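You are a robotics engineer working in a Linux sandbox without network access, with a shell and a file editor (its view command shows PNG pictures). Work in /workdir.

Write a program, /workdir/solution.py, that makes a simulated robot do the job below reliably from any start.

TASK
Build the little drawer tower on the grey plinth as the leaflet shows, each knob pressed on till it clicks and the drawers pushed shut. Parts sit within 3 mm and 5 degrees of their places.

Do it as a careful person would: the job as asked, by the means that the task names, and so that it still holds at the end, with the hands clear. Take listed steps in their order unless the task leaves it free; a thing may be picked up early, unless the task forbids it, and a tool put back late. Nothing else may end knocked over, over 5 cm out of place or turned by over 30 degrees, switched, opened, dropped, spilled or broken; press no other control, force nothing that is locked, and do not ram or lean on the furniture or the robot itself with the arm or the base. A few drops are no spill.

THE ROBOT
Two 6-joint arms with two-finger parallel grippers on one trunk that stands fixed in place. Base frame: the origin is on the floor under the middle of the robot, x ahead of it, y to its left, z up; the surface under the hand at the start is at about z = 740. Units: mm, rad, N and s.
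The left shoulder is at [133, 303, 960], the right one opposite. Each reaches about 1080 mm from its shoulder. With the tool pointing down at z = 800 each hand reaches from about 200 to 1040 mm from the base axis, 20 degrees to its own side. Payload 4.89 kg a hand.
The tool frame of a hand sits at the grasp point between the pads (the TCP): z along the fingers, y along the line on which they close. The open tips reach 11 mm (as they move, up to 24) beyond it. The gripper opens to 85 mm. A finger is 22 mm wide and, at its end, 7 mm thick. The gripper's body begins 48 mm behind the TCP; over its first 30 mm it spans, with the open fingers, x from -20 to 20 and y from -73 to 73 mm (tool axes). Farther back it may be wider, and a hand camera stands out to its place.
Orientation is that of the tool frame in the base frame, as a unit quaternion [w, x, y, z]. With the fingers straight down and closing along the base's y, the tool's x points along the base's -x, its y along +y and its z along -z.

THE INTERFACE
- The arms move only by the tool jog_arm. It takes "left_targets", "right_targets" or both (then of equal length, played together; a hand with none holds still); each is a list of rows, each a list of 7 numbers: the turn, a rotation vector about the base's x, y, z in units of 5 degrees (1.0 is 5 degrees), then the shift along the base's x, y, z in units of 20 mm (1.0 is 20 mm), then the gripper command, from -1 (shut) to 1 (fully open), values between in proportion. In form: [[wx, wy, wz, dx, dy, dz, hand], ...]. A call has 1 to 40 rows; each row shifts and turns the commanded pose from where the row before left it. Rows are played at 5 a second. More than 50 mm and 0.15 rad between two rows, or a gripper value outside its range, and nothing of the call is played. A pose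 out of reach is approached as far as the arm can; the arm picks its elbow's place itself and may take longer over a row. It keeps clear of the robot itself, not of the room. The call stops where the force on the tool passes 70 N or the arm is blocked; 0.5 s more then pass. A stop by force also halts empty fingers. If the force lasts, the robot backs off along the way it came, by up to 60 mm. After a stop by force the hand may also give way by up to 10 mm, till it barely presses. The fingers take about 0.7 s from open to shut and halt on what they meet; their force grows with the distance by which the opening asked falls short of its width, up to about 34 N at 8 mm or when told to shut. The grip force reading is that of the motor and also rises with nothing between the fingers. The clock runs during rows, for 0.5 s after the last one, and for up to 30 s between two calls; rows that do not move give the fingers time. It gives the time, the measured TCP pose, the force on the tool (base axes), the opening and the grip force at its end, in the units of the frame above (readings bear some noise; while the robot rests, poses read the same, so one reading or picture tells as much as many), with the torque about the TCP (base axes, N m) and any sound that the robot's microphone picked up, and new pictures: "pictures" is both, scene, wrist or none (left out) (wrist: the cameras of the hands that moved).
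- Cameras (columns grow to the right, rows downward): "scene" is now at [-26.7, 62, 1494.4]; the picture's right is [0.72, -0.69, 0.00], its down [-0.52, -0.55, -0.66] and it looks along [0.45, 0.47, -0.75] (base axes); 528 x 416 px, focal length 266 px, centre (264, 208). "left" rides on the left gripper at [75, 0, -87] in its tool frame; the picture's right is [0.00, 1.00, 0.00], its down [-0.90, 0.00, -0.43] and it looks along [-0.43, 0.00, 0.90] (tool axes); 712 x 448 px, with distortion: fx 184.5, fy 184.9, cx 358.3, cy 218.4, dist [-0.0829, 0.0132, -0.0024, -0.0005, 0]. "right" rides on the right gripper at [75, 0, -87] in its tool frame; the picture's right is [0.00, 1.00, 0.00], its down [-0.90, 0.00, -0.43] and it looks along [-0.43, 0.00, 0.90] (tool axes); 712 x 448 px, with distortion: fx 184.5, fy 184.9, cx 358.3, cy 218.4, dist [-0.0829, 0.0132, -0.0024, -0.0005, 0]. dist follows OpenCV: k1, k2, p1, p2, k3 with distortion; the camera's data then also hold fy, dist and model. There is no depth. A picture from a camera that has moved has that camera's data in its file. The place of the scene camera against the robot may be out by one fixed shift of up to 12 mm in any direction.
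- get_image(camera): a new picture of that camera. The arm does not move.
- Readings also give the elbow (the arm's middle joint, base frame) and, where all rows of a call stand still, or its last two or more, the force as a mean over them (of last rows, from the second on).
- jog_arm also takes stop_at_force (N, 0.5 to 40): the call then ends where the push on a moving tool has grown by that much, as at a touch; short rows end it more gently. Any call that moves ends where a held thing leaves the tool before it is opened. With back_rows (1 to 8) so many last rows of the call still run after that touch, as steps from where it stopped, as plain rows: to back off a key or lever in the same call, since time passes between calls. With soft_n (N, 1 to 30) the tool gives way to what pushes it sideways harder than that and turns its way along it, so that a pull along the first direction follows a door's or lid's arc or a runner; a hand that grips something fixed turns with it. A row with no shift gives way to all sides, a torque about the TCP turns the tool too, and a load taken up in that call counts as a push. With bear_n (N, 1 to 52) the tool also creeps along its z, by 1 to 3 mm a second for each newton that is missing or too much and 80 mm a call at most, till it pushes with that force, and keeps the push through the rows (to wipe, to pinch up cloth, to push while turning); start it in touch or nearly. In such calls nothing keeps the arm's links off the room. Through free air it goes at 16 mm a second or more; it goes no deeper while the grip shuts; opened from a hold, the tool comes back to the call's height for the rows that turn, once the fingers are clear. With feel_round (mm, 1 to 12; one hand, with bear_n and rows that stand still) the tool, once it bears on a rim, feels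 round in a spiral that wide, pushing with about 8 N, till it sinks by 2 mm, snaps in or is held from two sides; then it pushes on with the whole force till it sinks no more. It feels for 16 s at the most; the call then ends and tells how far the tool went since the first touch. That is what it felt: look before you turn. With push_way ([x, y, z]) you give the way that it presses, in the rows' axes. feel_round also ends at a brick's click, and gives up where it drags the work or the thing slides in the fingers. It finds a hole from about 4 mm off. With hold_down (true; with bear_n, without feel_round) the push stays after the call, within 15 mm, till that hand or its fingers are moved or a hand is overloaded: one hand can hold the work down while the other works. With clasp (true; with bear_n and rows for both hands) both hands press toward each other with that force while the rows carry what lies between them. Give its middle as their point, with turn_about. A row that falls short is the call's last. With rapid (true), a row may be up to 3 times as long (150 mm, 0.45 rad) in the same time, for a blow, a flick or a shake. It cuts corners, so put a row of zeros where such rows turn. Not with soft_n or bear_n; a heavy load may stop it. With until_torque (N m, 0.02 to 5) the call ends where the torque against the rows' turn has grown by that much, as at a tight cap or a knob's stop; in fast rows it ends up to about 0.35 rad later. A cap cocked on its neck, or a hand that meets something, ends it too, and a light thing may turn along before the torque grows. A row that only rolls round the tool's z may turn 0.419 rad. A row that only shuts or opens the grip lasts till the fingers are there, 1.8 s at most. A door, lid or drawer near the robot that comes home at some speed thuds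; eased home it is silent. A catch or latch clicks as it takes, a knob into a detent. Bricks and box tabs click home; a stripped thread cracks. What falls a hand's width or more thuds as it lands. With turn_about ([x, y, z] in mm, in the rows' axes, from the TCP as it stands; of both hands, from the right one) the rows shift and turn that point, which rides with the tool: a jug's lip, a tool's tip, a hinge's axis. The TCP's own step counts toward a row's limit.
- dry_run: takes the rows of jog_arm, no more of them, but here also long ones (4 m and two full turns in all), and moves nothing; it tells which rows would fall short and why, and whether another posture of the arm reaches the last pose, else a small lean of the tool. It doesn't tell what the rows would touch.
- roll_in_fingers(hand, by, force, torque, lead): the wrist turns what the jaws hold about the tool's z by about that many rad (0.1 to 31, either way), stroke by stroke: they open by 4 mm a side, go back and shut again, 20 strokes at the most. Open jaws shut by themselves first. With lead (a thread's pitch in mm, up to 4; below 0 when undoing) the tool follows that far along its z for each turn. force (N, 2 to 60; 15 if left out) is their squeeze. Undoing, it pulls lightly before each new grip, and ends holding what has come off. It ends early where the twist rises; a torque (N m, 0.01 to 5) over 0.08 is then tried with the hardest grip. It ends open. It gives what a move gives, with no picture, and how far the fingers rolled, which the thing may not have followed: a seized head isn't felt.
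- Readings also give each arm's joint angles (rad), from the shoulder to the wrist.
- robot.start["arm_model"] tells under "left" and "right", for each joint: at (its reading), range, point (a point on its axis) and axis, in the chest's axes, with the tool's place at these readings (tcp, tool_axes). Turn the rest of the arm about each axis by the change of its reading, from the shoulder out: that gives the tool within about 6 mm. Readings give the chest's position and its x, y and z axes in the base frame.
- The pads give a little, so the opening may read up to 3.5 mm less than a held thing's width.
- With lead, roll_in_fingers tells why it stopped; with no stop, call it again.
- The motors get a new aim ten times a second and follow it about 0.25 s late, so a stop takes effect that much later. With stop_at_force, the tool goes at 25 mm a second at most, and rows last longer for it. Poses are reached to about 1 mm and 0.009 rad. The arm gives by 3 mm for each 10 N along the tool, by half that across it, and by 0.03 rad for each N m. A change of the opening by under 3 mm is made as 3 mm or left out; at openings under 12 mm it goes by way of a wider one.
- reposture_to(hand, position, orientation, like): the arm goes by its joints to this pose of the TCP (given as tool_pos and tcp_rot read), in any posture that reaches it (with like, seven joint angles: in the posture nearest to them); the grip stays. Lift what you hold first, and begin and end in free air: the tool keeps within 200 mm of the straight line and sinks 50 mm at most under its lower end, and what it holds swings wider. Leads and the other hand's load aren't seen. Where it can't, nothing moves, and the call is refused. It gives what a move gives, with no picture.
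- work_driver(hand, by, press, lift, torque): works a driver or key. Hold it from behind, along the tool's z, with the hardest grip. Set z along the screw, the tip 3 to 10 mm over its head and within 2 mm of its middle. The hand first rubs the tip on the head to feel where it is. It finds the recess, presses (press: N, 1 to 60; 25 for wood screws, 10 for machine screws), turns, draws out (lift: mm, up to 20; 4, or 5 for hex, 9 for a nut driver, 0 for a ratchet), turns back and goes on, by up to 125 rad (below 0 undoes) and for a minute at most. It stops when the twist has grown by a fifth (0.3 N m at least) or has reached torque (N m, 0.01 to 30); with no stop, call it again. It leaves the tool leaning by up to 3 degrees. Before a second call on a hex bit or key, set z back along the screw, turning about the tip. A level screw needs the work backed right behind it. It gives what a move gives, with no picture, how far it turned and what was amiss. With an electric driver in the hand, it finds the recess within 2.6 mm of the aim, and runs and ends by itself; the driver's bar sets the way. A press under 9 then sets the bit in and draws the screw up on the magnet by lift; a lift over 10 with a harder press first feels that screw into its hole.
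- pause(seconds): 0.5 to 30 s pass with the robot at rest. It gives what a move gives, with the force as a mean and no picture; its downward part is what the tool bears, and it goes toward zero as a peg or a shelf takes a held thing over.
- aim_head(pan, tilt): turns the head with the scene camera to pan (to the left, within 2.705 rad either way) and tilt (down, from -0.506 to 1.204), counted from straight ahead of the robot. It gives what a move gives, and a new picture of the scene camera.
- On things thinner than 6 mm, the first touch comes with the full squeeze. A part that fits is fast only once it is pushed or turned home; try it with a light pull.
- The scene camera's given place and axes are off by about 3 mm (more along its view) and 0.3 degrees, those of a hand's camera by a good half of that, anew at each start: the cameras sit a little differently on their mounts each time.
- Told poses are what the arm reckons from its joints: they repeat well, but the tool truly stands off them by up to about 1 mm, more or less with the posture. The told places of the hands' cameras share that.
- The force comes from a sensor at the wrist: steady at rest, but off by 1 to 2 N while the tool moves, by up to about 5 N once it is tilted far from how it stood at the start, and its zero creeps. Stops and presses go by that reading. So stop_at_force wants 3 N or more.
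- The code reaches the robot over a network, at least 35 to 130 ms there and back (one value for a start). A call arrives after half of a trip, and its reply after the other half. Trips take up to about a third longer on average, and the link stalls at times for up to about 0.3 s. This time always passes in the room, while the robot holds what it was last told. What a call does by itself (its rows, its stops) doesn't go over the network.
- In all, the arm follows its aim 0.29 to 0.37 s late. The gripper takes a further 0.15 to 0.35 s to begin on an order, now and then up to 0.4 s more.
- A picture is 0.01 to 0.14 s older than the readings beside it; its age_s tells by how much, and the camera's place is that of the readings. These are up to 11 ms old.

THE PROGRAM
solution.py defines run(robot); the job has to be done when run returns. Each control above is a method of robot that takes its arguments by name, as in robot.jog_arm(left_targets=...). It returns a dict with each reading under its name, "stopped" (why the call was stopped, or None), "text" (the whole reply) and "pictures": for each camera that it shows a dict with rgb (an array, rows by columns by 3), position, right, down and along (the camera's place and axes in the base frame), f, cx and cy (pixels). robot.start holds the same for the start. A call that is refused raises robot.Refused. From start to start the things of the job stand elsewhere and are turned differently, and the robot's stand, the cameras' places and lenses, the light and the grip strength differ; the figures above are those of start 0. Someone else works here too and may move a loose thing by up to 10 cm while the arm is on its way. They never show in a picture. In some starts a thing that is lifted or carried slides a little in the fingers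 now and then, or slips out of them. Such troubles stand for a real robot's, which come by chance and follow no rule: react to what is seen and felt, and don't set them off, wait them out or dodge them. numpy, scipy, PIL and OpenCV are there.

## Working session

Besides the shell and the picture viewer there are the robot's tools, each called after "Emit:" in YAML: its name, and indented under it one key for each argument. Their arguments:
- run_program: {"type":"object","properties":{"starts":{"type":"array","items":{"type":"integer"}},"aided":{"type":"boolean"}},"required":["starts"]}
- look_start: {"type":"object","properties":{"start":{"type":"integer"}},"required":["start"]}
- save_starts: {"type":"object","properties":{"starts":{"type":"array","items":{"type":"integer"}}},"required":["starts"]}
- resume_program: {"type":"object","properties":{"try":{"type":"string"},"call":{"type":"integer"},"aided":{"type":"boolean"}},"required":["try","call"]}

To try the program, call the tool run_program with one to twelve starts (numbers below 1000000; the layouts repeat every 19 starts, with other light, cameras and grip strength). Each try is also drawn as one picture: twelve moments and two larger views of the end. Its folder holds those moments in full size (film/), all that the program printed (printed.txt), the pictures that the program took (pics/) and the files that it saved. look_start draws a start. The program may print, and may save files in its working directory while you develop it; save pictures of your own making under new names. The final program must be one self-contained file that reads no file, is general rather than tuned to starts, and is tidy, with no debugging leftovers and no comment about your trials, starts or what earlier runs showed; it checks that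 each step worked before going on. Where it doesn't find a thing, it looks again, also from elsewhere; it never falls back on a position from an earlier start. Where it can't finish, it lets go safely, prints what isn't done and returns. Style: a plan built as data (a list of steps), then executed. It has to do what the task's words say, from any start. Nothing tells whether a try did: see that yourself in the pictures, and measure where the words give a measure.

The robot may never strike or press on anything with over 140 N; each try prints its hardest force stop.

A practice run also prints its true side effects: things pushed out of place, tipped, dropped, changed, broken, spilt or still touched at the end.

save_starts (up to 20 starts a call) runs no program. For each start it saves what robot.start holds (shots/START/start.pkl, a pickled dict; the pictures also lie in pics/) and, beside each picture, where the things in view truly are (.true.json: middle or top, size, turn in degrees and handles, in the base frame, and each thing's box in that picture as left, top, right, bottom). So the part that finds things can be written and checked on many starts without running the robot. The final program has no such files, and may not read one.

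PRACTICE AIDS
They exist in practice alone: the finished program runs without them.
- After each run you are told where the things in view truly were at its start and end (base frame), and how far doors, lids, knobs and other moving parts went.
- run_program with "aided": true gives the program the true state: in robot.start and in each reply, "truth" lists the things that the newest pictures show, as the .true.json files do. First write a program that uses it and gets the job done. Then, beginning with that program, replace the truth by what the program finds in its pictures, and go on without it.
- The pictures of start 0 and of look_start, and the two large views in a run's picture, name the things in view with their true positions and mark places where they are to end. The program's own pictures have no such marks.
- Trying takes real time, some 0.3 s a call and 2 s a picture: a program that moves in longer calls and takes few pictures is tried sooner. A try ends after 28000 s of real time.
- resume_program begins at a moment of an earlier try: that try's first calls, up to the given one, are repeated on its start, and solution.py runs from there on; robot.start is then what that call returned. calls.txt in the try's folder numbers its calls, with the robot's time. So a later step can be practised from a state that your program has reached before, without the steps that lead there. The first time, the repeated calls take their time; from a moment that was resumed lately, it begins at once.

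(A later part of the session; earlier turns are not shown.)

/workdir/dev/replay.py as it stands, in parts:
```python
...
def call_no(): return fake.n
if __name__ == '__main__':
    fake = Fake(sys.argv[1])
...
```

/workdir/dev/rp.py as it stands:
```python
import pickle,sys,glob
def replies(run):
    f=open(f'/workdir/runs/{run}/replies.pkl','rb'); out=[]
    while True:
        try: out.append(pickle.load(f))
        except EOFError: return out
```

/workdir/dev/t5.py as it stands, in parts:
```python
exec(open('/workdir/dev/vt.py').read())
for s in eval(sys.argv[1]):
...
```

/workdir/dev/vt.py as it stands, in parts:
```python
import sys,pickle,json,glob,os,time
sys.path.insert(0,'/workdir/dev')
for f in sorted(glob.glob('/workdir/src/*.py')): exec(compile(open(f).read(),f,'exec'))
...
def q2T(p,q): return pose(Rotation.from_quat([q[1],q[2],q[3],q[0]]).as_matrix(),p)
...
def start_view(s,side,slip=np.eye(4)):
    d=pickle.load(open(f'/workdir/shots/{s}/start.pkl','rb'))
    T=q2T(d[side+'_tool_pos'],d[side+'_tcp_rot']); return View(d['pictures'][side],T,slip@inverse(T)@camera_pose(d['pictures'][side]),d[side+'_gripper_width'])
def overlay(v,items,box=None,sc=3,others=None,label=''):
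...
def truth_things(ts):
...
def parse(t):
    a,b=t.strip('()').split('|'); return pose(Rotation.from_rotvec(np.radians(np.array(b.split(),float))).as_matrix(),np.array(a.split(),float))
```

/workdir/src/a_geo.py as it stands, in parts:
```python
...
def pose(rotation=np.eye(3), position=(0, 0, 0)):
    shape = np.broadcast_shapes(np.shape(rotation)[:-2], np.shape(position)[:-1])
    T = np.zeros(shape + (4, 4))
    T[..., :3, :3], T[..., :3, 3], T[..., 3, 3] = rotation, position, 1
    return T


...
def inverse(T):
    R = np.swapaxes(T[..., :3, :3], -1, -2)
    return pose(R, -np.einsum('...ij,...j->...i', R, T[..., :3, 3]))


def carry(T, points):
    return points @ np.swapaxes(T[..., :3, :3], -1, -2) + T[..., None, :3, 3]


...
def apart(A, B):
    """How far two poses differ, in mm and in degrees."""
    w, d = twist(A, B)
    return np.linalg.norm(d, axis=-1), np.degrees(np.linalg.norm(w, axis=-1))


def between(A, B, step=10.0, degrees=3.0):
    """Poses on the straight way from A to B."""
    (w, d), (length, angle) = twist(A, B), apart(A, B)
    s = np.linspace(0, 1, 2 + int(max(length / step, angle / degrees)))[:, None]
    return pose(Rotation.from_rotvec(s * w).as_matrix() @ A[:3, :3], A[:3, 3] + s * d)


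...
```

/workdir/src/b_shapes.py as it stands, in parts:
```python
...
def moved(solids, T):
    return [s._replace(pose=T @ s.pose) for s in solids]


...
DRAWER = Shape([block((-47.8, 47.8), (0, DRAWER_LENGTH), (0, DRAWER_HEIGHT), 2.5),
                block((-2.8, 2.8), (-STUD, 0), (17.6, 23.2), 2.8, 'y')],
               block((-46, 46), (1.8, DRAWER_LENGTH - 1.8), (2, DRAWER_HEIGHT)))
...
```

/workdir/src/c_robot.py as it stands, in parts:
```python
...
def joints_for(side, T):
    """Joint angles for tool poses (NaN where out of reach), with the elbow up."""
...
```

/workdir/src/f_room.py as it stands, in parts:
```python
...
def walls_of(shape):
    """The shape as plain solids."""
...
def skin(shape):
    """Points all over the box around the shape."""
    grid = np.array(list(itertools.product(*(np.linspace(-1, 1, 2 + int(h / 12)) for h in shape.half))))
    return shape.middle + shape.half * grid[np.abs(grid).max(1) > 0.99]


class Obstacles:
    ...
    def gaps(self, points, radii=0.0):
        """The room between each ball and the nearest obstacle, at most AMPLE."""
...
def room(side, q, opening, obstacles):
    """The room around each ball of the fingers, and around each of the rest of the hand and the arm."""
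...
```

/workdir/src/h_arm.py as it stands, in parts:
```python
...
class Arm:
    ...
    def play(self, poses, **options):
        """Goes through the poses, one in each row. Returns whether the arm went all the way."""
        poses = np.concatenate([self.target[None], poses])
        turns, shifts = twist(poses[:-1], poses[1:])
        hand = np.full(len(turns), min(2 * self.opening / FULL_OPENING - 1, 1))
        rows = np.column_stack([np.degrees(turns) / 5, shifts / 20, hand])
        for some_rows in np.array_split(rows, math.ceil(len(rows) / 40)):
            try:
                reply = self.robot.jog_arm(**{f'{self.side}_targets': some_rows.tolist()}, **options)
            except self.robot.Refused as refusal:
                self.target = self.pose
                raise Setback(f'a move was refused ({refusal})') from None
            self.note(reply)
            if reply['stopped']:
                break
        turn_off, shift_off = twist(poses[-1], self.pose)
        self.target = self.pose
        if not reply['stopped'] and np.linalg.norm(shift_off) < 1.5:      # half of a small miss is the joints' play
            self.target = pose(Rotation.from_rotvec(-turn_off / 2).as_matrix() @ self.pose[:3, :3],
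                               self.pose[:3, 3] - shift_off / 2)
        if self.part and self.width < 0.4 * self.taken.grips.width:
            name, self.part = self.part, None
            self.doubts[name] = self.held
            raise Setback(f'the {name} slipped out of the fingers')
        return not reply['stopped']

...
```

```bash
cd /workdir && cat > dev/tr.py <<'E'
"""tr.py RUN word from to: true places by call"""
import sys; sys.path.insert(0,'/workdir/dev')
from rp import replies
R=replies(sys.argv[1]); last={}
for i in range(int(sys.argv[3]),int(sys.argv[4])):
    n,kw,r=R[i]
    for t in r.get('truth') or []:
        if any(w in t['name'] for w in sys.argv[2].split(',')):
            v=(tuple(t['centre']),t.get('yaw'))
            if last.get(t['name'])!=v: print(i,n,t['name'],*v)
            last[t['name']]=v
E
python dev/tr.py 022_start24 pink,purple,teal 100 160; echo; grep -v "in hand" runs/022_start35/log.txt | cut -c1-170 | awk '/STEP slide in teal/,/STEP slide in purple/' | grep -v "still there\|colour" | head -48;  python dev/tr.py 022_start35 pink,purple 80 165
```

```text
100 jog_arm little pink drawer (447.0, 385.0, 803.0) -88.0
100 jog_arm little teal drawer (532.0, 387.0, 803.0) -88.0
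100 jog_arm little purple drawer (362.0, 382.0, 803.0) -88.0
128 jog_arm little teal drawer (532.0, 386.0, 803.0) -89.0
130 jog_arm little teal drawer (532.0, 386.0, 873.0) -88.0
132 jog_arm little teal drawer (384.0, 403.0, 911.0) 48.0
134 jog_arm little pink drawer (375.0, 381.0, 789.0) -87.0
134 jog_arm little teal drawer (505.0, 425.0, 825.0) 28.0
134 jog_arm little purple drawer (265.0, 378.0, 765.0) -88.0
136 jog_arm little teal drawer (503.0, 430.0, 822.0) 28.0
137 jog_arm little teal drawer (499.0, 436.0, 821.0) 28.0
138 jog_arm little teal drawer (493.0, 450.0, 821.0) 28.0
140 jog_arm little teal drawer (467.0, 499.0, 822.0) 28.0
141 jog_arm little teal drawer (468.0, 500.0, 819.0) 28.0
145 jog_arm little teal drawer (443.0, 545.0, 820.0) 28.0
146 jog_arm little teal drawer (443.0, 544.0, 819.0) 28.0

STEP slide in teal drawer 1 top # 104
  take teal drawer left 1.63 grip (46.9 20.9 47.7|-100.8 100.8 41.8) # 104
   sharpen teal drawer 0.68 66 change (0.2 -0.5 -0.9|0.4 -0.0 -0.1) [true off [-0.3  0.3  0.4] yaw 0.2]
   width 2.8 at (0.0 -0.2 0.6|-0.1 -0.2 -0.0)
   vantage -0.39 [-110.   55.   90.   20.] # 112
   tower 0.61 0.61 210 change (1.0 0.4 0.4|0.5 -0.3 -0.9)  [true off [ 0.   1.5 -0.6] yaw 179.7]
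   tower 0.52 0.52 31 change (-0.5 1.9 -1.1|-0.2 0.2 0.4)  [true off [-0.7  3.3 -1.7] yaw -179.9]
   before 1.866791593936341
   ready (-0.4 14.3 0.3|-0.1 0.3 -0.4)
      #119 stopped in row 5 (left hand): force's li | 
SETBACK 120 the teal drawer did not go into its place
   vantage -0.38 [-110.   55.   90.   20.] # 120
   tower 0.66 0.66 206 change (-0.5 1.1 0.6|0.2 0.0 0.1)  [true off [-0.7  1.5 -0.1] yaw 179.8]
   tower 0.51 0.50 31 change (-1.3 -0.5 -0.4|-0.5 0.2 -0.4)  [true off [-1.9  0.9 -0.5] yaw 179.3]
   before -0.5327187313871491
   ready (-0.1 14.0 0.2|0.2 0.1 -0.1)
   SLID 0.70 0.78 (-1.3 0.0 6.1|-0.0 8.5 0.0)
   tower 0.48 0.48 47 change (-1.8 0.1 -0.0|-0.5 0.2 0.8)  [true off [-2.4  1.4 -0.1] yaw -179.4]
   in 1.1 (-0.4 -51.0 1.2|-8.2 -0.3 -1.0) [ 5.3 -6.3  3.3]
   tower 0.63 0.63 111 change (1.9 0.8 -0.1|0.0 -0.0 0.4)  [true off [-0.6  1.5 -0.2] yaw -179.0]
   check teal drawer 0.75 46 (-0.8 0.7 0.9|-2.3 -0.0 -0.7) [0.27 0.39 0.28]
STEP push shut teal drawer 1 teal drawer # 132
      #134 stopped in row 17 (left hand): force's l | 
   pushed 3.9 [ 4.9 -4.2  4.6]
   vantage -0.63 [110. 110.   0.   0.] # 135
   tower 0.54 0.54 241 change (0.3 2.0 -0.6|0.1 -0.3 -0.4)  [true off [-0.8  0.6 -0.8] yaw 179.7]
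   check teal drawer 0.68 41 (-0.5 0.4 0.7|-0.7 -0.3 0.1) [0.47 0.16 0.05]
STEP slide in pink drawer 0 top # 137
  take pink drawer left 1.01 grip (46.9 25.9 42.3|-110.4 110.4 29.6) # 137
   sharpen pink drawer 0.24 79 change (1.6 0.2 -6.4|0.1 -1.0 0.2) [true off [ 57.1 -11.8  15. ] yaw -2.2]
SETBACK 140 the pink drawer is not where it was
   find tower 0.58 0.61 (-0.7 0.2 0.3|0.1 0.5 0.2) (-1.2 0.3 0.3|-1.0 0.2 -179.8)
   found purple drawer 0.52 [278. 427. 766.] [-0.01  0.16 -0.99]
   found pink drawer 0.4 [404. 407. 758.] [-0.05  0.   -1.  ]
  refound pink drawer (393.6 355.3 777.8|14.9 176.3 0.0) [true off [ 15.5   1.9 -31.3] yaw -90.7]
  refound purple drawer (229.7 435.0 736.9|6.3 -8.7 -99.2) [true off [-1.5 -0.7 -1.4] yaw 0.4]
  stopover None
SETBACK 146 there is no way to bring the pink drawer to the tower
   find tower 0.55 0.55 (1.0 -0.6 -0.1|-0.0 -0.2 0.1) (1.0 -0.6 -0.1|0.0 -0.3 0.1)
  stopover None
SETBACK 152 there is no way to bring the pink drawer to the tower
   find tower 0.51 0.51 (-0.2 -0.8 -0.4|-0.2 -0.2 -0.0) (-0.2 -0.7 -0.4|-0.1 -0.2 -0.0)
  stopover None
SETBACK 158 there is no way to bring the pink drawer to the tower
   find tower 0.52 0.52 (0.1 0.4 -0.5|-0.1 -0.1 -0.1) (0.1 0.4 -0.5|-0.1 -0.1 -0.0)
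  stopover None
SETBACK 164 there is no way to bring the pink drawer to the tower
   find tower 0.5 0.52 (0.3 0.7 -0.5|0.1 -0.2 -0.1) (0.3 1.3 -0.4|-0.3 -0.4 179.9)
80 get_image little pink drawer (452.0, 393.0, 803.0) -102.0
80 get_image little purple drawer (369.0, 411.0, 803.0) -102.0
115 jog_arm little pink drawer (388.0, 405.0, 789.0) -99.0
115 jog_arm little purple drawer (279.0, 428.0, 767.0) -100.0
```

```bash
cd /workdir && cat > dev/t15.py <<'E'
exec(open('/workdir/dev/vt.py').read())
def path(R,i,side):
    j=i-1
    while R[j][0]=='get_image': j-=1
    T=q2T(R[j][2][side+'_tool_pos'],R[j][2][side+'_tcp_rot']); out=[T]
    for r in R[i][1][side+'_targets']:
        T=pose(Rotation.from_rotvec(np.radians(5*np.array(r[:3]))).as_matrix()@T[:3,:3],T[:3,3]+20*np.array(r[3:6])); out.append(T)
    return np.array(out)
if __name__=='__main__':
  for run,i,grip in (('022_start24',134,'(46.9 23.1 48.7|-105.4 105.4 36.3)'),('022_start35',115,'(46.9 20.9 47.7|-100.8 100.8 41.8)')):
    R=replies(run); P=path(R,i,'left'); g=parse(grip)
    tt=truth_things(R[i-1][2]['truth']); pink=tt['pink drawer']
    ob=Obstacles(moved(walls_of(DRAWER),pink))
    F=np.concatenate([between(a,b,10,2) for a,b in zip(P,P[1:]) if apart(a,b)[0]>0.01])
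    print(run,len(P),R[i][2]['left_contact_force'],R[i][2]['text'][-200:])
    for T in F[::2]:
        q=joints_for('left',T[None]); f,r=room('left',q,2.8,ob)
        load=ob.gaps(carry(T@inverse(g),skin(DRAWER))).min()
        print(T[:3,3].round(),'fingers',f.min().round(),'rest',r.min().round(),r.argmin(),'load',load.round(), q.round(2))
E
python dev/t15.py
```

```text
022_start24 21 [-2.5, -0.1, 0.3] 1368.9]
left joints allow a turn about the tool's z of: [5.061, -0.873]
chest position: [0.1, 0.1, 960.0]
chest axes: [[1.0, 0.0, 0.0], [0.0, 1.0, 0.0], [0.0, 0.0, 1.0]]
head pan, tilt: [0.754, 0.862]
[439. 417. 939.] fingers 40.0 rest 40.0 0 load 27.0 [[-0.06  0.14  1.97  1.61  2.03  2.47]]
[442. 416. 954.] fingers 40.0 rest 40.0 0 load 40.0 [[-0.06  0.13  1.94  1.57  2.03  2.46]]
[445. 416. 969.] fingers 40.0 rest 40.0 0 load 40.0 [[-0.06  0.12  1.91  1.53  2.03  2.45]]
[446. 416. 976.] fingers 40.0 rest 40.0 0 load 40.0 [[-0.06  0.11  1.9   1.51  2.03  2.45]]
[448. 415. 992.] fingers 40.0 rest 40.0 0 load 40.0 [[-0.06  0.1   1.87  1.47  2.03  2.44]]
[449. 415. 999.] fingers 40.0 rest 40.0 0 load 40.0 [[-0.06  0.09  1.86  1.46  2.03  2.44]]
[ 450.  415. 1015.] fingers 40.0 rest 40.0 0 load 40.0 [[-0.06  0.08  1.83  1.42  2.03  2.44]]
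[ 450.  414. 1031.] fingers 40.0 rest 40.0 0 load 40.0 [[-0.05  0.07  1.8   1.38  2.03  2.43]]
[ 460.  415. 1033.] fingers 40.0 rest 40.0 0 load 40.0 [[-0.05  0.08  1.78  1.39  2.04  2.4 ]]
[ 479.  417. 1037.] fingers 40.0 rest 40.0 0 load 40.0 [[-0.04  0.1   1.75  1.41  2.05  2.35]]
[ 488.  417. 1039.] fingers 40.0 rest 40.0 0 load 40.0 [[-0.04  0.12  1.73  1.42  2.06  2.33]]
[ 507.  418. 1042.] fingers 40.0 rest 40.0 0 load 40.0 [[-0.03  0.14  1.7   1.44  2.08  2.28]]
[ 525.  419. 1046.] fingers 40.0 rest 40.0 0 load 40.0 [[-0.03  0.17  1.67  1.46  2.09  2.23]]
[ 534.  420. 1048.] fingers 40.0 rest 40.0 0 load 40.0 [[-0.02  0.18  1.65  1.47  2.1   2.2 ]]
[ 553.  420. 1052.] fingers 40.0 rest 40.0 0 load 40.0 [[-0.02  0.2   1.62  1.49  2.12  2.15]]
[ 562.  420. 1054.] fingers 40.0 rest 40.0 0 load 40.0 [[-0.01  0.22  1.6   1.5   2.13  2.13]]
[ 564.  421. 1036.] fingers 40.0 rest 40.0 0 load 40.0 [[-0.01  0.23  1.63  1.54  2.13  2.13]]
[ 566.  422. 1018.] fingers 40.0 rest 40.0 0 load 40.0 [[-0.01  0.25  1.65  1.58  2.13  2.13]]
[ 567.  422. 1009.] fingers 40.0 rest 40.0 0 load 40.0 [[-0.01  0.26  1.67  1.6   2.13  2.13]]
[567. 423. 991.] fingers 40.0 rest 40.0 0 load 40.0 [[-0.01  0.28  1.69  1.64  2.13  2.13]]
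[568. 423. 982.] fingers 40.0 rest 40.0 0 load 40.0 [[-0.01  0.29  1.7   1.67  2.14  2.13]]
[567. 424. 965.] fingers 40.0 rest 40.0 0 load 40.0 [[-0.02  0.3   1.73  1.71  2.14  2.13]]
[566. 424. 947.] fingers 40.0 rest 40.0 0 load 40.0 [[-0.02  0.32  1.76  1.75  2.14  2.13]]
[565. 425. 939.] fingers 40.0 rest 40.0 0 load 34.0 [[-0.02  0.33  1.77  1.77  2.14  2.13]]
[563. 425. 921.] fingers 40.0 rest 40.0 0 load 17.0 [[-0.02  0.35  1.8   1.82  2.14  2.13]]
[562. 426. 913.] fingers 40.0 rest 40.0 0 load 8.0 [[-0.02  0.36  1.81  1.84  2.14  2.13]]
[558. 426. 896.] fingers 40.0 rest 40.0 0 load 6.0 [[-0.02  0.38  1.84  1.88  2.15  2.13]]
[555. 427. 880.] fingers 40.0 rest 40.0 0 load 2.0 [[-0.02  0.39  1.86  1.92  2.15  2.13]]
[556. 425. 872.] fingers 40.0 rest 40.0 0 load 6.0 [[-0.02  0.41  1.86  1.94  2.14  2.13]]
[560. 420. 857.] fingers 40.0 rest 40.0 0 load -0.0 [[-0.01  0.43  1.87  1.98  2.13  2.13]]
022_start35 24 [5.3, -3.3, 3.5] 
left joints allow a turn about the tool's z of: [4.887, -1.047]
chest position: [0.0, 0.0, 959.8]
chest axes: [[1.0, 0.0, 0.0], [0.0, 1.0, -0.0001], [0.0, 0.0001, 1.0]]
head pan, tilt: [0.951, 0.789]
[438. 463. 937.] fingers 40.0 rest 40.0 0 load 34.0 [[-0.06  0.11  2.1   1.8   2.26  2.18]]
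[438. 463. 954.] fingers 40.0 rest 40.0 0 load 40.0 [[-0.06  0.09  2.07  1.75  2.26  2.18]]
[439. 463. 970.] fingers 40.0 rest 40.0 0 load 40.0 [[-0.06  0.07  2.05  1.71  2.26  2.18]]
[439. 463. 979.] fingers 40.0 rest 40.0 0 load 40.0 [[-0.06  0.05  2.04  1.68  2.26  2.18]]
[438. 463. 996.] fingers 40.0 rest 40.0 0 load 40.0 [[-0.06  0.03  2.01  1.64  2.26  2.18]]
[ 438.  463. 1004.] fingers 40.0 rest 40.0 0 load 40.0 [[-0.06  0.02  2.    1.61  2.26  2.18]]
[ 453.  459. 1010.] fingers 40.0 rest 40.0 0 load 40.0 [[-0.04  0.03  1.98  1.64  2.27  2.21]]
[ 469.  456. 1016.] fingers 40.0 rest 40.0 0 load 40.0 [[-0.03  0.04  1.96  1.68  2.29  2.24]]
[ 476.  454. 1020.] fingers 40.0 rest 40.0 0 load 40.0 [[-0.02  0.04  1.95  1.69  2.29  2.25]]
[ 491.  450. 1027.] fingers 40.0 rest 40.0 0 load 40.0 [[-0.    0.05  1.93  1.72  2.31  2.28]]
[ 498.  447. 1030.] fingers 40.0 rest 40.0 0 load 40.0 [[0.01 0.06 1.92 1.74 2.32 2.3 ]]
[ 512.  442. 1038.] fingers 40.0 rest 40.0 0 load 40.0 [[0.02 0.07 1.91 1.77 2.33 2.33]]
[ 527.  437. 1045.] fingers 40.0 rest 40.0 0 load 40.0 [[0.04 0.08 1.89 1.8  2.35 2.36]]
[ 533.  434. 1050.] fingers 40.0 rest 40.0 0 load 40.0 [[0.05 0.08 1.88 1.82 2.35 2.37]]
[ 547.  427. 1058.] fingers 40.0 rest 40.0 0 load 40.0 [[0.07 0.09 1.86 1.85 2.37 2.4 ]]
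[ 553.  424. 1062.] fingers 40.0 rest 40.0 0 load 40.0 [[0.07 0.1  1.85 1.86 2.37 2.42]]
[ 566.  417. 1071.] fingers 40.0 rest 40.0 0 load 40.0 [[0.09 0.11 1.83 1.89 2.39 2.45]]
[ 578.  410. 1080.] fingers 40.0 rest 40.0 0 load 40.0 [[0.11 0.12 1.81 1.93 2.4  2.47]]
[ 584.  406. 1085.] fingers 40.0 rest 40.0 0 load 40.0 [[0.12 0.12 1.8  1.94 2.41 2.49]]
[ 595.  398. 1094.] fingers 40.0 rest 40.0 0 load 40.0 [[0.13 0.13 1.78 1.97 2.43 2.52]]
[ 601.  394. 1099.] fingers 40.0 rest 40.0 0 load 40.0 [[0.14 0.14 1.78 1.99 2.43 2.53]]
[ 611.  385. 1109.] fingers 40.0 rest 40.0 0 load 40.0 [[0.16 0.15 1.76 2.02 2.45 2.56]]
[ 622.  376. 1119.] fingers 40.0 rest 40.0 0 load 40.0 [[0.17 0.16 1.74 2.05 2.46 2.59]]
[ 622.  378. 1110.] fingers 40.0 rest 40.0 0 load 40.0 [[0.17 0.17 1.75 2.06 2.46 2.57]]
[ 621.  381. 1091.] fingers 40.0 rest 40.0 0 load 40.0 [[0.16 0.19 1.76 2.07 2.45 2.53]]
[ 621.  382. 1082.] fingers 40.0 rest 40.0 0 load 40.0 [[0.16 0.2  1.77 2.08 2.45 2.5 ]]
[ 620.  385. 1064.] fingers 40.0 rest 40.0 0 load 40.0 [[0.15 0.21 1.79 2.09 2.44 2.46]]
[ 618.  388. 1046.] fingers 40.0 rest 40.0 0 load 40.0 [[0.15 0.23 1.81 2.1  2.43 2.41]]
[ 617.  390. 1037.] fingers 40.0 rest 40.0 0 load 40.0 [[0.14 0.24 1.82 2.11 2.43 2.39]]
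[ 615.  393. 1019.] fingers 40.0 rest 40.0 0 load 40.0 [[0.14 0.26 1.83 2.12 2.42 2.34]]
[ 613.  395. 1010.] fingers 40.0 rest 40.0 0 load 40.0 [[0.13 0.27 1.84 2.13 2.42 2.32]]
[609. 398. 993.] fingers 40.0 rest 40.0 0 load 40.0 [[0.12 0.29 1.86 2.14 2.41 2.28]]
[606. 401. 975.] fingers 40.0 rest 40.0 0 load 40.0 [[0.12 0.3  1.88 2.16 2.4  2.23]]
[603. 403. 967.] fingers 40.0 rest 40.0 0 load 40.0 [[0.11 0.31 1.89 2.16 2.4  2.21]]
[598. 406. 950.] fingers 40.0 rest 40.0 0 load 34.0 [[0.11 0.33 1.9  2.18 2.39 2.16]]
[596. 407. 941.] fingers 40.0 rest 40.0 0 load 29.0 [[0.1  0.34 1.91 2.18 2.39 2.14]]
[590. 410. 925.] fingers 40.0 rest 40.0 0 load 22.0 [[0.1  0.36 1.93 2.2  2.38 2.1 ]]
[584. 414. 909.] fingers 40.0 rest 40.0 0 load 9.0 [[0.09 0.38 1.95 2.21 2.37 2.05]]
[580. 415. 901.] fingers 40.0 rest 40.0 0 load 4.0 [[0.09 0.38 1.96 2.22 2.37 2.03]]
[573. 418. 885.] fingers 40.0 rest 40.0 0 load 5.0 [[0.08 0.4  1.97 2.23 2.36 1.98]]
[570. 420. 877.] fingers 40.0 rest 40.0 0 load 3.0 [[0.07 0.41 1.98 2.24 2.36 1.96]]
[561. 422. 862.] fingers 40.0 rest 40.0 0 load 5.0 [[0.07 0.43 2.   2.25 2.35 1.91]]
[553. 425. 847.] fingers 40.0 rest 39.0 23 load -1.0 [[0.06 0.45 2.02 2.26 2.35 1.87]]
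```

```bash
cd /workdir && grep -v "in hand" runs/022_start24/log.txt | cut -c1-150 | awk '/STEP push shut pink/,0' | grep -E "pushed|check .* drawer|STEP push|SETB" | sed -n '18,70p'; python dev/tr.py 022_start24 pink,plinth 278 345 | head -40; python - <<'E'
import sys; sys.path.insert(0,'/workdir/dev')
from rp import replies
R=replies('022_start24')
for i in (281,282,283,287,288): print(i,R[i][2]['left_tool_pos'],R[i][2]['left_contact_force'],R[i][2]['left_ft_torque'],R[i][2]['left_joint angles'],R[i][2]['stopped'])
E
```

```text
   check pink drawer 0.71 48 (0.4 6.5 -0.2|0.2 0.0 0.2) [0.12 0.19 0.05]
SETBACK 311 the pink drawer is not shut
   pushed 38.2 [-3.4  1.   2.7]
   check pink drawer 0.72 45 (0.2 4.1 -0.3|0.3 0.0 0.0) [0.12 0.2  0.05]
SETBACK 316 the pink drawer is not shut
   pushed 38.3 [-2.2  0.8  0.7]
   check pink drawer 0.66 47 (-0.1 3.6 -0.3|0.3 -0.1 -0.1) [0.2  0.15 0.05]
SETBACK 321 the pink drawer is not shut
   pushed 37.2 [-3.1  0.1  0.5]
   check pink drawer 0.64 45 (-0.2 3.4 -0.2|0.2 -0.1 0.1) [0.2  0.15 0.05]
SETBACK 326 the pink drawer is not shut
   pushed 35.9 [-3.4 -0.3  2.1]
   check pink drawer 0.65 43 (-0.8 4.1 -0.4|0.4 0.1 -0.2) [0.26 0.16 0.05]
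SETBACK 331 the pink drawer is not shut
   pushed 32.3 [-4.   1.9  3.8]
   check pink drawer 0.64 34 (-1.1 2.9 -0.0|0.1 0.2 -0.3) [0.25 0.1  0.05]
SETBACK 336 the pink drawer is not shut
   pushed 30.2 [-4.5  3.7  3.6]
   check pink drawer 0.75 38 (-0.2 3.5 0.4|-0.5 0.1 0.1) [0.39 0.36 0.05]
SETBACK 341 the pink drawer is not shut
   pushed 0.9 [-2.  -0.8 -0.3]
   check pink drawer 0.83 25 (1.2 -2.8 0.6|-0.6 0.2 0.3) [0.56 0.24 0.05]
   check purple drawer 0.71 52 (0.8 0.4 0.9|1.7 -0.3 0.5) [0.3  0.25 0.33]
STEP push shut purple drawer 2 purple drawer # 381
   pushed 3.2 [-2.8 -0.3 -0.1]
   check purple drawer 0.61 34 (0.5 -1.0 0.1|-0.1 0.0 0.0) [0.13 0.11 0.05]
SETBACK 391 the knob 1 is not where it was
   check pink drawer 0.91 9 (0.2 -0.1 -0.0|-0.0 0.1 0.0) [0.29 0.49 0.27]
   check teal drawer 0.77 9 (0.4 -0.3 0.2|-0.1 0.1 0.0) [0.3  0.5  0.28]
   check purple drawer 0.88 9 (0.2 -0.3 0.2|-0.1 0.1 0.0) [0.29 0.49 0.28]
STEP push shut teal drawer 1 teal drawer # 476
   check teal drawer 0.88 21 (-0.4 -3.6 0.6|-0.7 -0.0 0.0) [0.15 0.38 0.05]
SETBACK 479 the teal drawer is not shut
   pushed 2.8 [ 0.9 -3.6  1.7]
   check teal drawer 0.82 21 (-0.4 -2.4 0.7|-0.7 -0.1 0.0) [0.15 0.39 0.05]
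SETBACK 484 the teal drawer is not shut
   pushed 3.0 [ 1.3 -2.9  1.1]
   check teal drawer 0.79 21 (-0.3 -2.7 0.7|-0.8 -0.1 -0.1) [0.16 0.39 0.05]
SETBACK 489 the teal drawer is not shut
   pushed 2.9 [ 1.1 -3.9  1.1]
   check teal drawer 0.82 30 (0.5 -0.7 0.1|-0.1 0.0 0.2) [0.27 0.58 0.05]
STEP push shut pink drawer 0 pink drawer # 494
   check pink drawer 0.77 21 (0.0 -3.7 0.4|-0.4 -0.0 0.1) [0.16 0.4  0.05]
SETBACK 496 the pink drawer is not shut
   pushed 3.2 [ 0.7 -3.6  1.3]
   check pink drawer 0.82 22 (-1.3 -0.7 -0.0|0.0 -0.2 -0.2) [0.16 0.41 0.05]
STEP push shut purple drawer 2 purple drawer # 501
   check purple drawer 0.71 30 (1.1 -0.7 0.4|-0.4 0.2 0.3) [0.15 0.21 0.05]
278 jog_arm grey plinth (441.0, 548.0, 748.0) -153.0
278 jog_arm little pink drawer (464.0, 501.0, 773.0) 28.0
282 jog_arm little pink drawer (458.0, 513.0, 773.0) 28.0
298 jog_arm little pink drawer (457.0, 516.0, 773.0) 27.0
313 jog_arm little pink drawer (456.0, 517.0, 773.0) 27.0
323 jog_arm little pink drawer (456.0, 518.0, 773.0) 27.0
328 jog_arm little pink drawer (455.0, 520.0, 773.0) 27.0
333 jog_arm little pink drawer (453.0, 522.0, 773.0) 27.0
338 jog_arm little pink drawer (452.0, 524.0, 773.0) 27.0
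343 jog_arm grey plinth (440.0, 550.0, 748.0) -153.0
343 jog_arm little pink drawer (441.0, 547.0, 773.0) 27.0
281 [511.6, 420.6, 779.8] [-2.1, 0.1, 0.7] [-0.01, -0.29, -0.16] [-0.024, 0.642, 0.0, 1.789, 1.724, 2.108, 2.068] None
282 [500.3, 441.6, 781.3] [-2.8, 1.9, 3.9] [0.13, -0.2, -0.11] [-0.059, 0.62, 0.0, 1.838, 1.765, 2.135, 2.042] stopped in row 8 (left hand): the force on the tool changed by as much as was asked; the commanded pose now lies on the row's line, as far along as the tool got
283 [521.3, 399.1, 777.9] [-3.0, 0.6, -0.1] [0.0, -0.3, -0.17] [0.012, 0.668, 0.0, 1.74, 1.686, 2.084, 2.101] None
287 [509.3, 421.5, 780.2] [-2.9, 0.3, 0.1] [0.0, -0.31, -0.19] [-0.023, 0.637, 0.0, 1.798, 1.731, 2.114, 2.066] None
288 [500.1, 440.1, 781.5] [-3.4, 2.2, 3.1] [0.01, -0.32, -0.11] [-0.056, 0.616, 0.0, 1.841, 1.768, 2.136, 2.039] stopped in row 8 (left hand): the force on the tool changed by as much as was asked; the commanded pose now lies on the row's line, as far along as the tool got
```

```bash
cd /workdir && cut -c1-170 runs/022_start26/log.txt | awk '/STEP stack top/,/STEP slide in/' | grep -v "vantage\|#[0-9]* stopped\|still there" | head -60;  cut -c1-170 runs/022_start26/log.txt | grep -B8 -A12 -m1 "no free way"; grep -A6 "no free way" runs/022_start26/log.txt | tail -8 | cut -c1-150
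```

```text
STEP stack top 3 frame 3 # 87
  take top left 0.41 grip (-62.5 12.1 41.5|110.4 -110.4 29.6) # 87
   sharpen top 0.80 78 change (0.1 -1.0 -0.1|-0.2 -0.1 0.2) [true off [-0.1 -1.   0. ] yaw -179.7]
   width 2.8 at (0.5 -0.4 0.1|-0.0 -0.0 0.1)
   in hand top 0.78 [0.78, 0.78] 61 off (-0.0 0.3 -0.6|-0.0 0.0 0.0) w 2.8
   in hand top 0.75 [0.75, 0.75] 60 off (-0.0 0.0 -1.6|-0.0 0.0 -0.0) w 3.2
   SLID 0.29 0.62 (-2.7 -0.0 7.5|0.0 -1.5 -0.1)
   in hand top 0.62 [0.62, 0.62] 61 off (0.0 0.0 0.0|-0.0 0.0 -0.0) w 3.2
   tower 0.70 0.69 106 change (-1.2 -0.1 -0.5|-0.1 -0.0 0.0)  [true off [-1.1  0.6  0.3] yaw -179.8]
   SLID 0.37 0.57 (-0.7 -0.0 8.1|0.0 -2.2 0.0)
   in hand top 0.57 [0.57, 0.57] 64 off (0.0 0.0 0.0|-0.0 0.0 -0.0) w 3.2
   hover (0.1 0.7 9.9|-0.1 0.1 0.1)
   seated (0.6 0.6 -3.1|-0.0 -0.0 0.1) [-1.6 -1.   0.9]
SETBACK 103 the top did not go into its place
   in hand top 0.51 [0.55, 0.53] 63 off (-0.0 0.6 -0.6|-0.0 0.0 0.1) w 3.2
   tower 0.87 0.87 86 change (0.6 0.6 0.0|0.1 -0.0 -0.0)  [true off [-0.3  0.7  0.3] yaw -179.9]
   SLID 0.49 0.56 (1.2 0.0 2.9|0.0 -2.4 -0.1)
   in hand top 0.56 [0.56, 0.56] 65 off (-0.0 0.0 0.0|-0.0 -0.0 0.0) w 3.2
   hover (0.4 -0.5 10.3|-0.1 0.2 0.0)
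   seated (-0.1 -0.3 -4.0|-0.1 0.1 -0.1) [0.4 2.6 1.5]
SETBACK 111 the top did not go into its place
   in hand top 0.57 [0.59, 0.6] 63 off (0.0 1.2 1.8|0.1 -0.0 0.0) w 3.2
   tower 0.76 0.76 103 change (0.3 0.2 -0.4|0.2 0.0 0.2)  [true off [ 0.   0.6 -0. ] yaw -179.7]
   in hand top 0.53 [0.55, 0.55] 63 off (-0.0 1.3 1.5|0.2 0.0 0.1) w 3.2
   hover (0.3 -0.2 10.2|0.2 -0.1 0.1)
   seated (0.3 -0.2 -2.8|-0.1 0.3 0.1) [0.4 2.4 0.9]
SETBACK 119 the top did not go into its place
   find tower 0.67 0.67 (0.1 -1.2 -0.4|-0.2 -0.0 -0.2) (0.1 -1.2 -0.4|-0.2 -0.0 -0.2)
   SLID 0.31 0.56 (-0.0 0.0 9.7|0.0 -4.5 -0.1)
   in hand top 0.56 [0.56, 0.57] 66 off (-0.0 0.0 0.0|-0.0 -0.0 0.0) w 3.2
   tower 0.79 0.79 82 change (-0.2 -0.2 0.3|-0.0 0.0 0.2)  [true off [-1.  -0.4  0.3] yaw -179.7]
   in hand top 0.51 [0.51, 0.51] 66 off (-0.0 0.1 -0.3|0.0 0.0 0.1) w 3.2
   hover (0.3 -0.5 9.8|-0.0 0.1 -0.0)
   seated (0.3 -0.7 -4.3|-0.0 0.0 -0.2) [0.3 2.1 0.9]
SETBACK 138 the top did not go into its place
   SLID 0.33 0.55 (-2.1 0.0 -9.3|-0.0 1.3 0.1)
   in hand top 0.55 [0.55, 0.53] 63 off (-0.0 0.0 0.0|0.0 -0.0 0.0) w 3.2
   tower 0.79 0.79 94 change (1.1 -0.1 0.1|0.0 -0.0 -0.4)  [true off [-0.2 -1.1  0.4] yaw 180.0]
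   in hand top 0.53 [0.53, 0.53] 63 off (-0.1 -0.2 -0.6|-0.1 0.0 -0.0) w 3.2
   hover (-0.4 0.4 10.2|0.1 -0.2 -0.0)
   seated (-0.1 -0.1 -4.1|0.0 -0.2 -0.1) [0.8 1.7 1.4]
SETBACK 146 the top did not go into its place
   in hand top 0.54 [0.53, 0.55] 63 off (-0.1 -0.3 -1.5|-0.1 0.0 -0.0) w 3.2
   tower 0.85 0.85 87 change (-0.9 -0.2 -0.3|-0.1 0.0 -0.0)  [true off [-1.  -0.7  0.1] yaw 180.0]
   in hand top 0.52 [0.52, 0.52] 63 off (-0.1 -0.9 -2.2|-0.1 0.0 -0.0) w 3.2
   hover (0.2 0.7 9.8|0.1 -0.1 0.1)
   seated (0.6 0.0 -3.2|0.2 -0.3 -0.0) [0.2 2.  1.2]
SETBACK 154 the top did not go into its place
   find tower 0.67 0.67 (-0.3 0.5 -0.8|0.0 0.0 0.1) (-0.3 0.5 -0.8|0.0 0.0 0.1)
  stopover ('left', np.float64(0.7), '(949.0 285.8 744.0|0.0 0.0 40.0)')
   SLID 0.26 0.53 (-2.8 0.0 22.7|-0.0 -3.0 0.0)
   in hand top 0.53 [0.31, 0.53] 64 off (-0.0 0.0 0.0|0.0 0.0 0.0) w 3.6
  take top left 0.06 grip (0.0 -59.6 39.2|0.0 180.0 0.0) # 171
   sharpen top 0.76 81 change (-7.4 10.0 4.2|-0.1 -0.1 -3.9) [true off [ 0.  -0.2  0.3] yaw 179.9]
   width 2.8 at (-0.2 -0.3 -0.7|0.1 -0.2 -0.0)
   in hand top 0.75 [0.75, 0.75] 69 off (0.1 -0.0 0.3|0.0 -0.0 -0.0) w 2.8
   in hand top 0.69 [0.69, 0.69] 69 off (0.3 -0.1 -0.6|-0.0 -0.1 0.0) w 2.8
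   in hand top 0.69 [0.69, 0.69] 70 off (0.2 0.0 -1.1|-0.1 -0.1 -0.0) w 2.8
   tower 0.81 0.81 65 change (0.7 -0.5 -0.1|0.0 -0.0 -0.3)  [true off [-0.8 -1.  -0. ] yaw 179.7]
   in hand top 0.70 [0.71, 0.71] 69 off (0.1 0.0 -1.1|-0.0 -0.1 -0.0) w 2.8
STEP push shut pink drawer 0 pink drawer # 389
   vantage -0.59 [-110.   55.   45.    0.] # 389
   tower 0.53 0.53 188 change (-0.3 0.7 -0.2|-0.1 0.2 -0.1)  [true off [ 0.1  0.1 -0.1] yaw -179.8]
   check pink drawer 0.78 30 (0.6 -0.4 0.1|-0.1 0.1 -0.0) [0.45 0.18 0.05]
STEP push shut purple drawer 2 purple drawer # 391
   vantage -0.8 [ 0. 55. 90.  0.] # 391
   tower 0.63 0.62 243 change (0.5 0.2 -0.3|-0.0 -0.1 -1.0)  [true off [ 0.6 -0.1 -0.4] yaw 179.2]
   check purple drawer 0.79 32 (0.1 -1.8 0.3|-0.3 -0.1 0.0) [0.21 0.22 0.05]
SETBACK 393 there is no free way for the right hand
SETBACK 393 there is no free way for the right hand
SETBACK 393 there is no free way for the right hand
SETBACK 393 there is no free way for the right hand
SETBACK 393 there is no free way for the right hand
SETBACK 393 there is no free way for the right hand
SETBACK 393 there is no free way for the right hand
calls 395 cpu 188
SETBACK 393 there is no free way for the right hand
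SETBACK 393 there is no free way for the right hand
SETBACK 393 there is no free way for the right hand
SETBACK 393 there is no free way for the right hand
SETBACK 393 there is no free way for the right hand
SETBACK 393 there is no free way for the right hand
SETBACK 393 there is no free way for the right hand
calls 395 cpu 188
```

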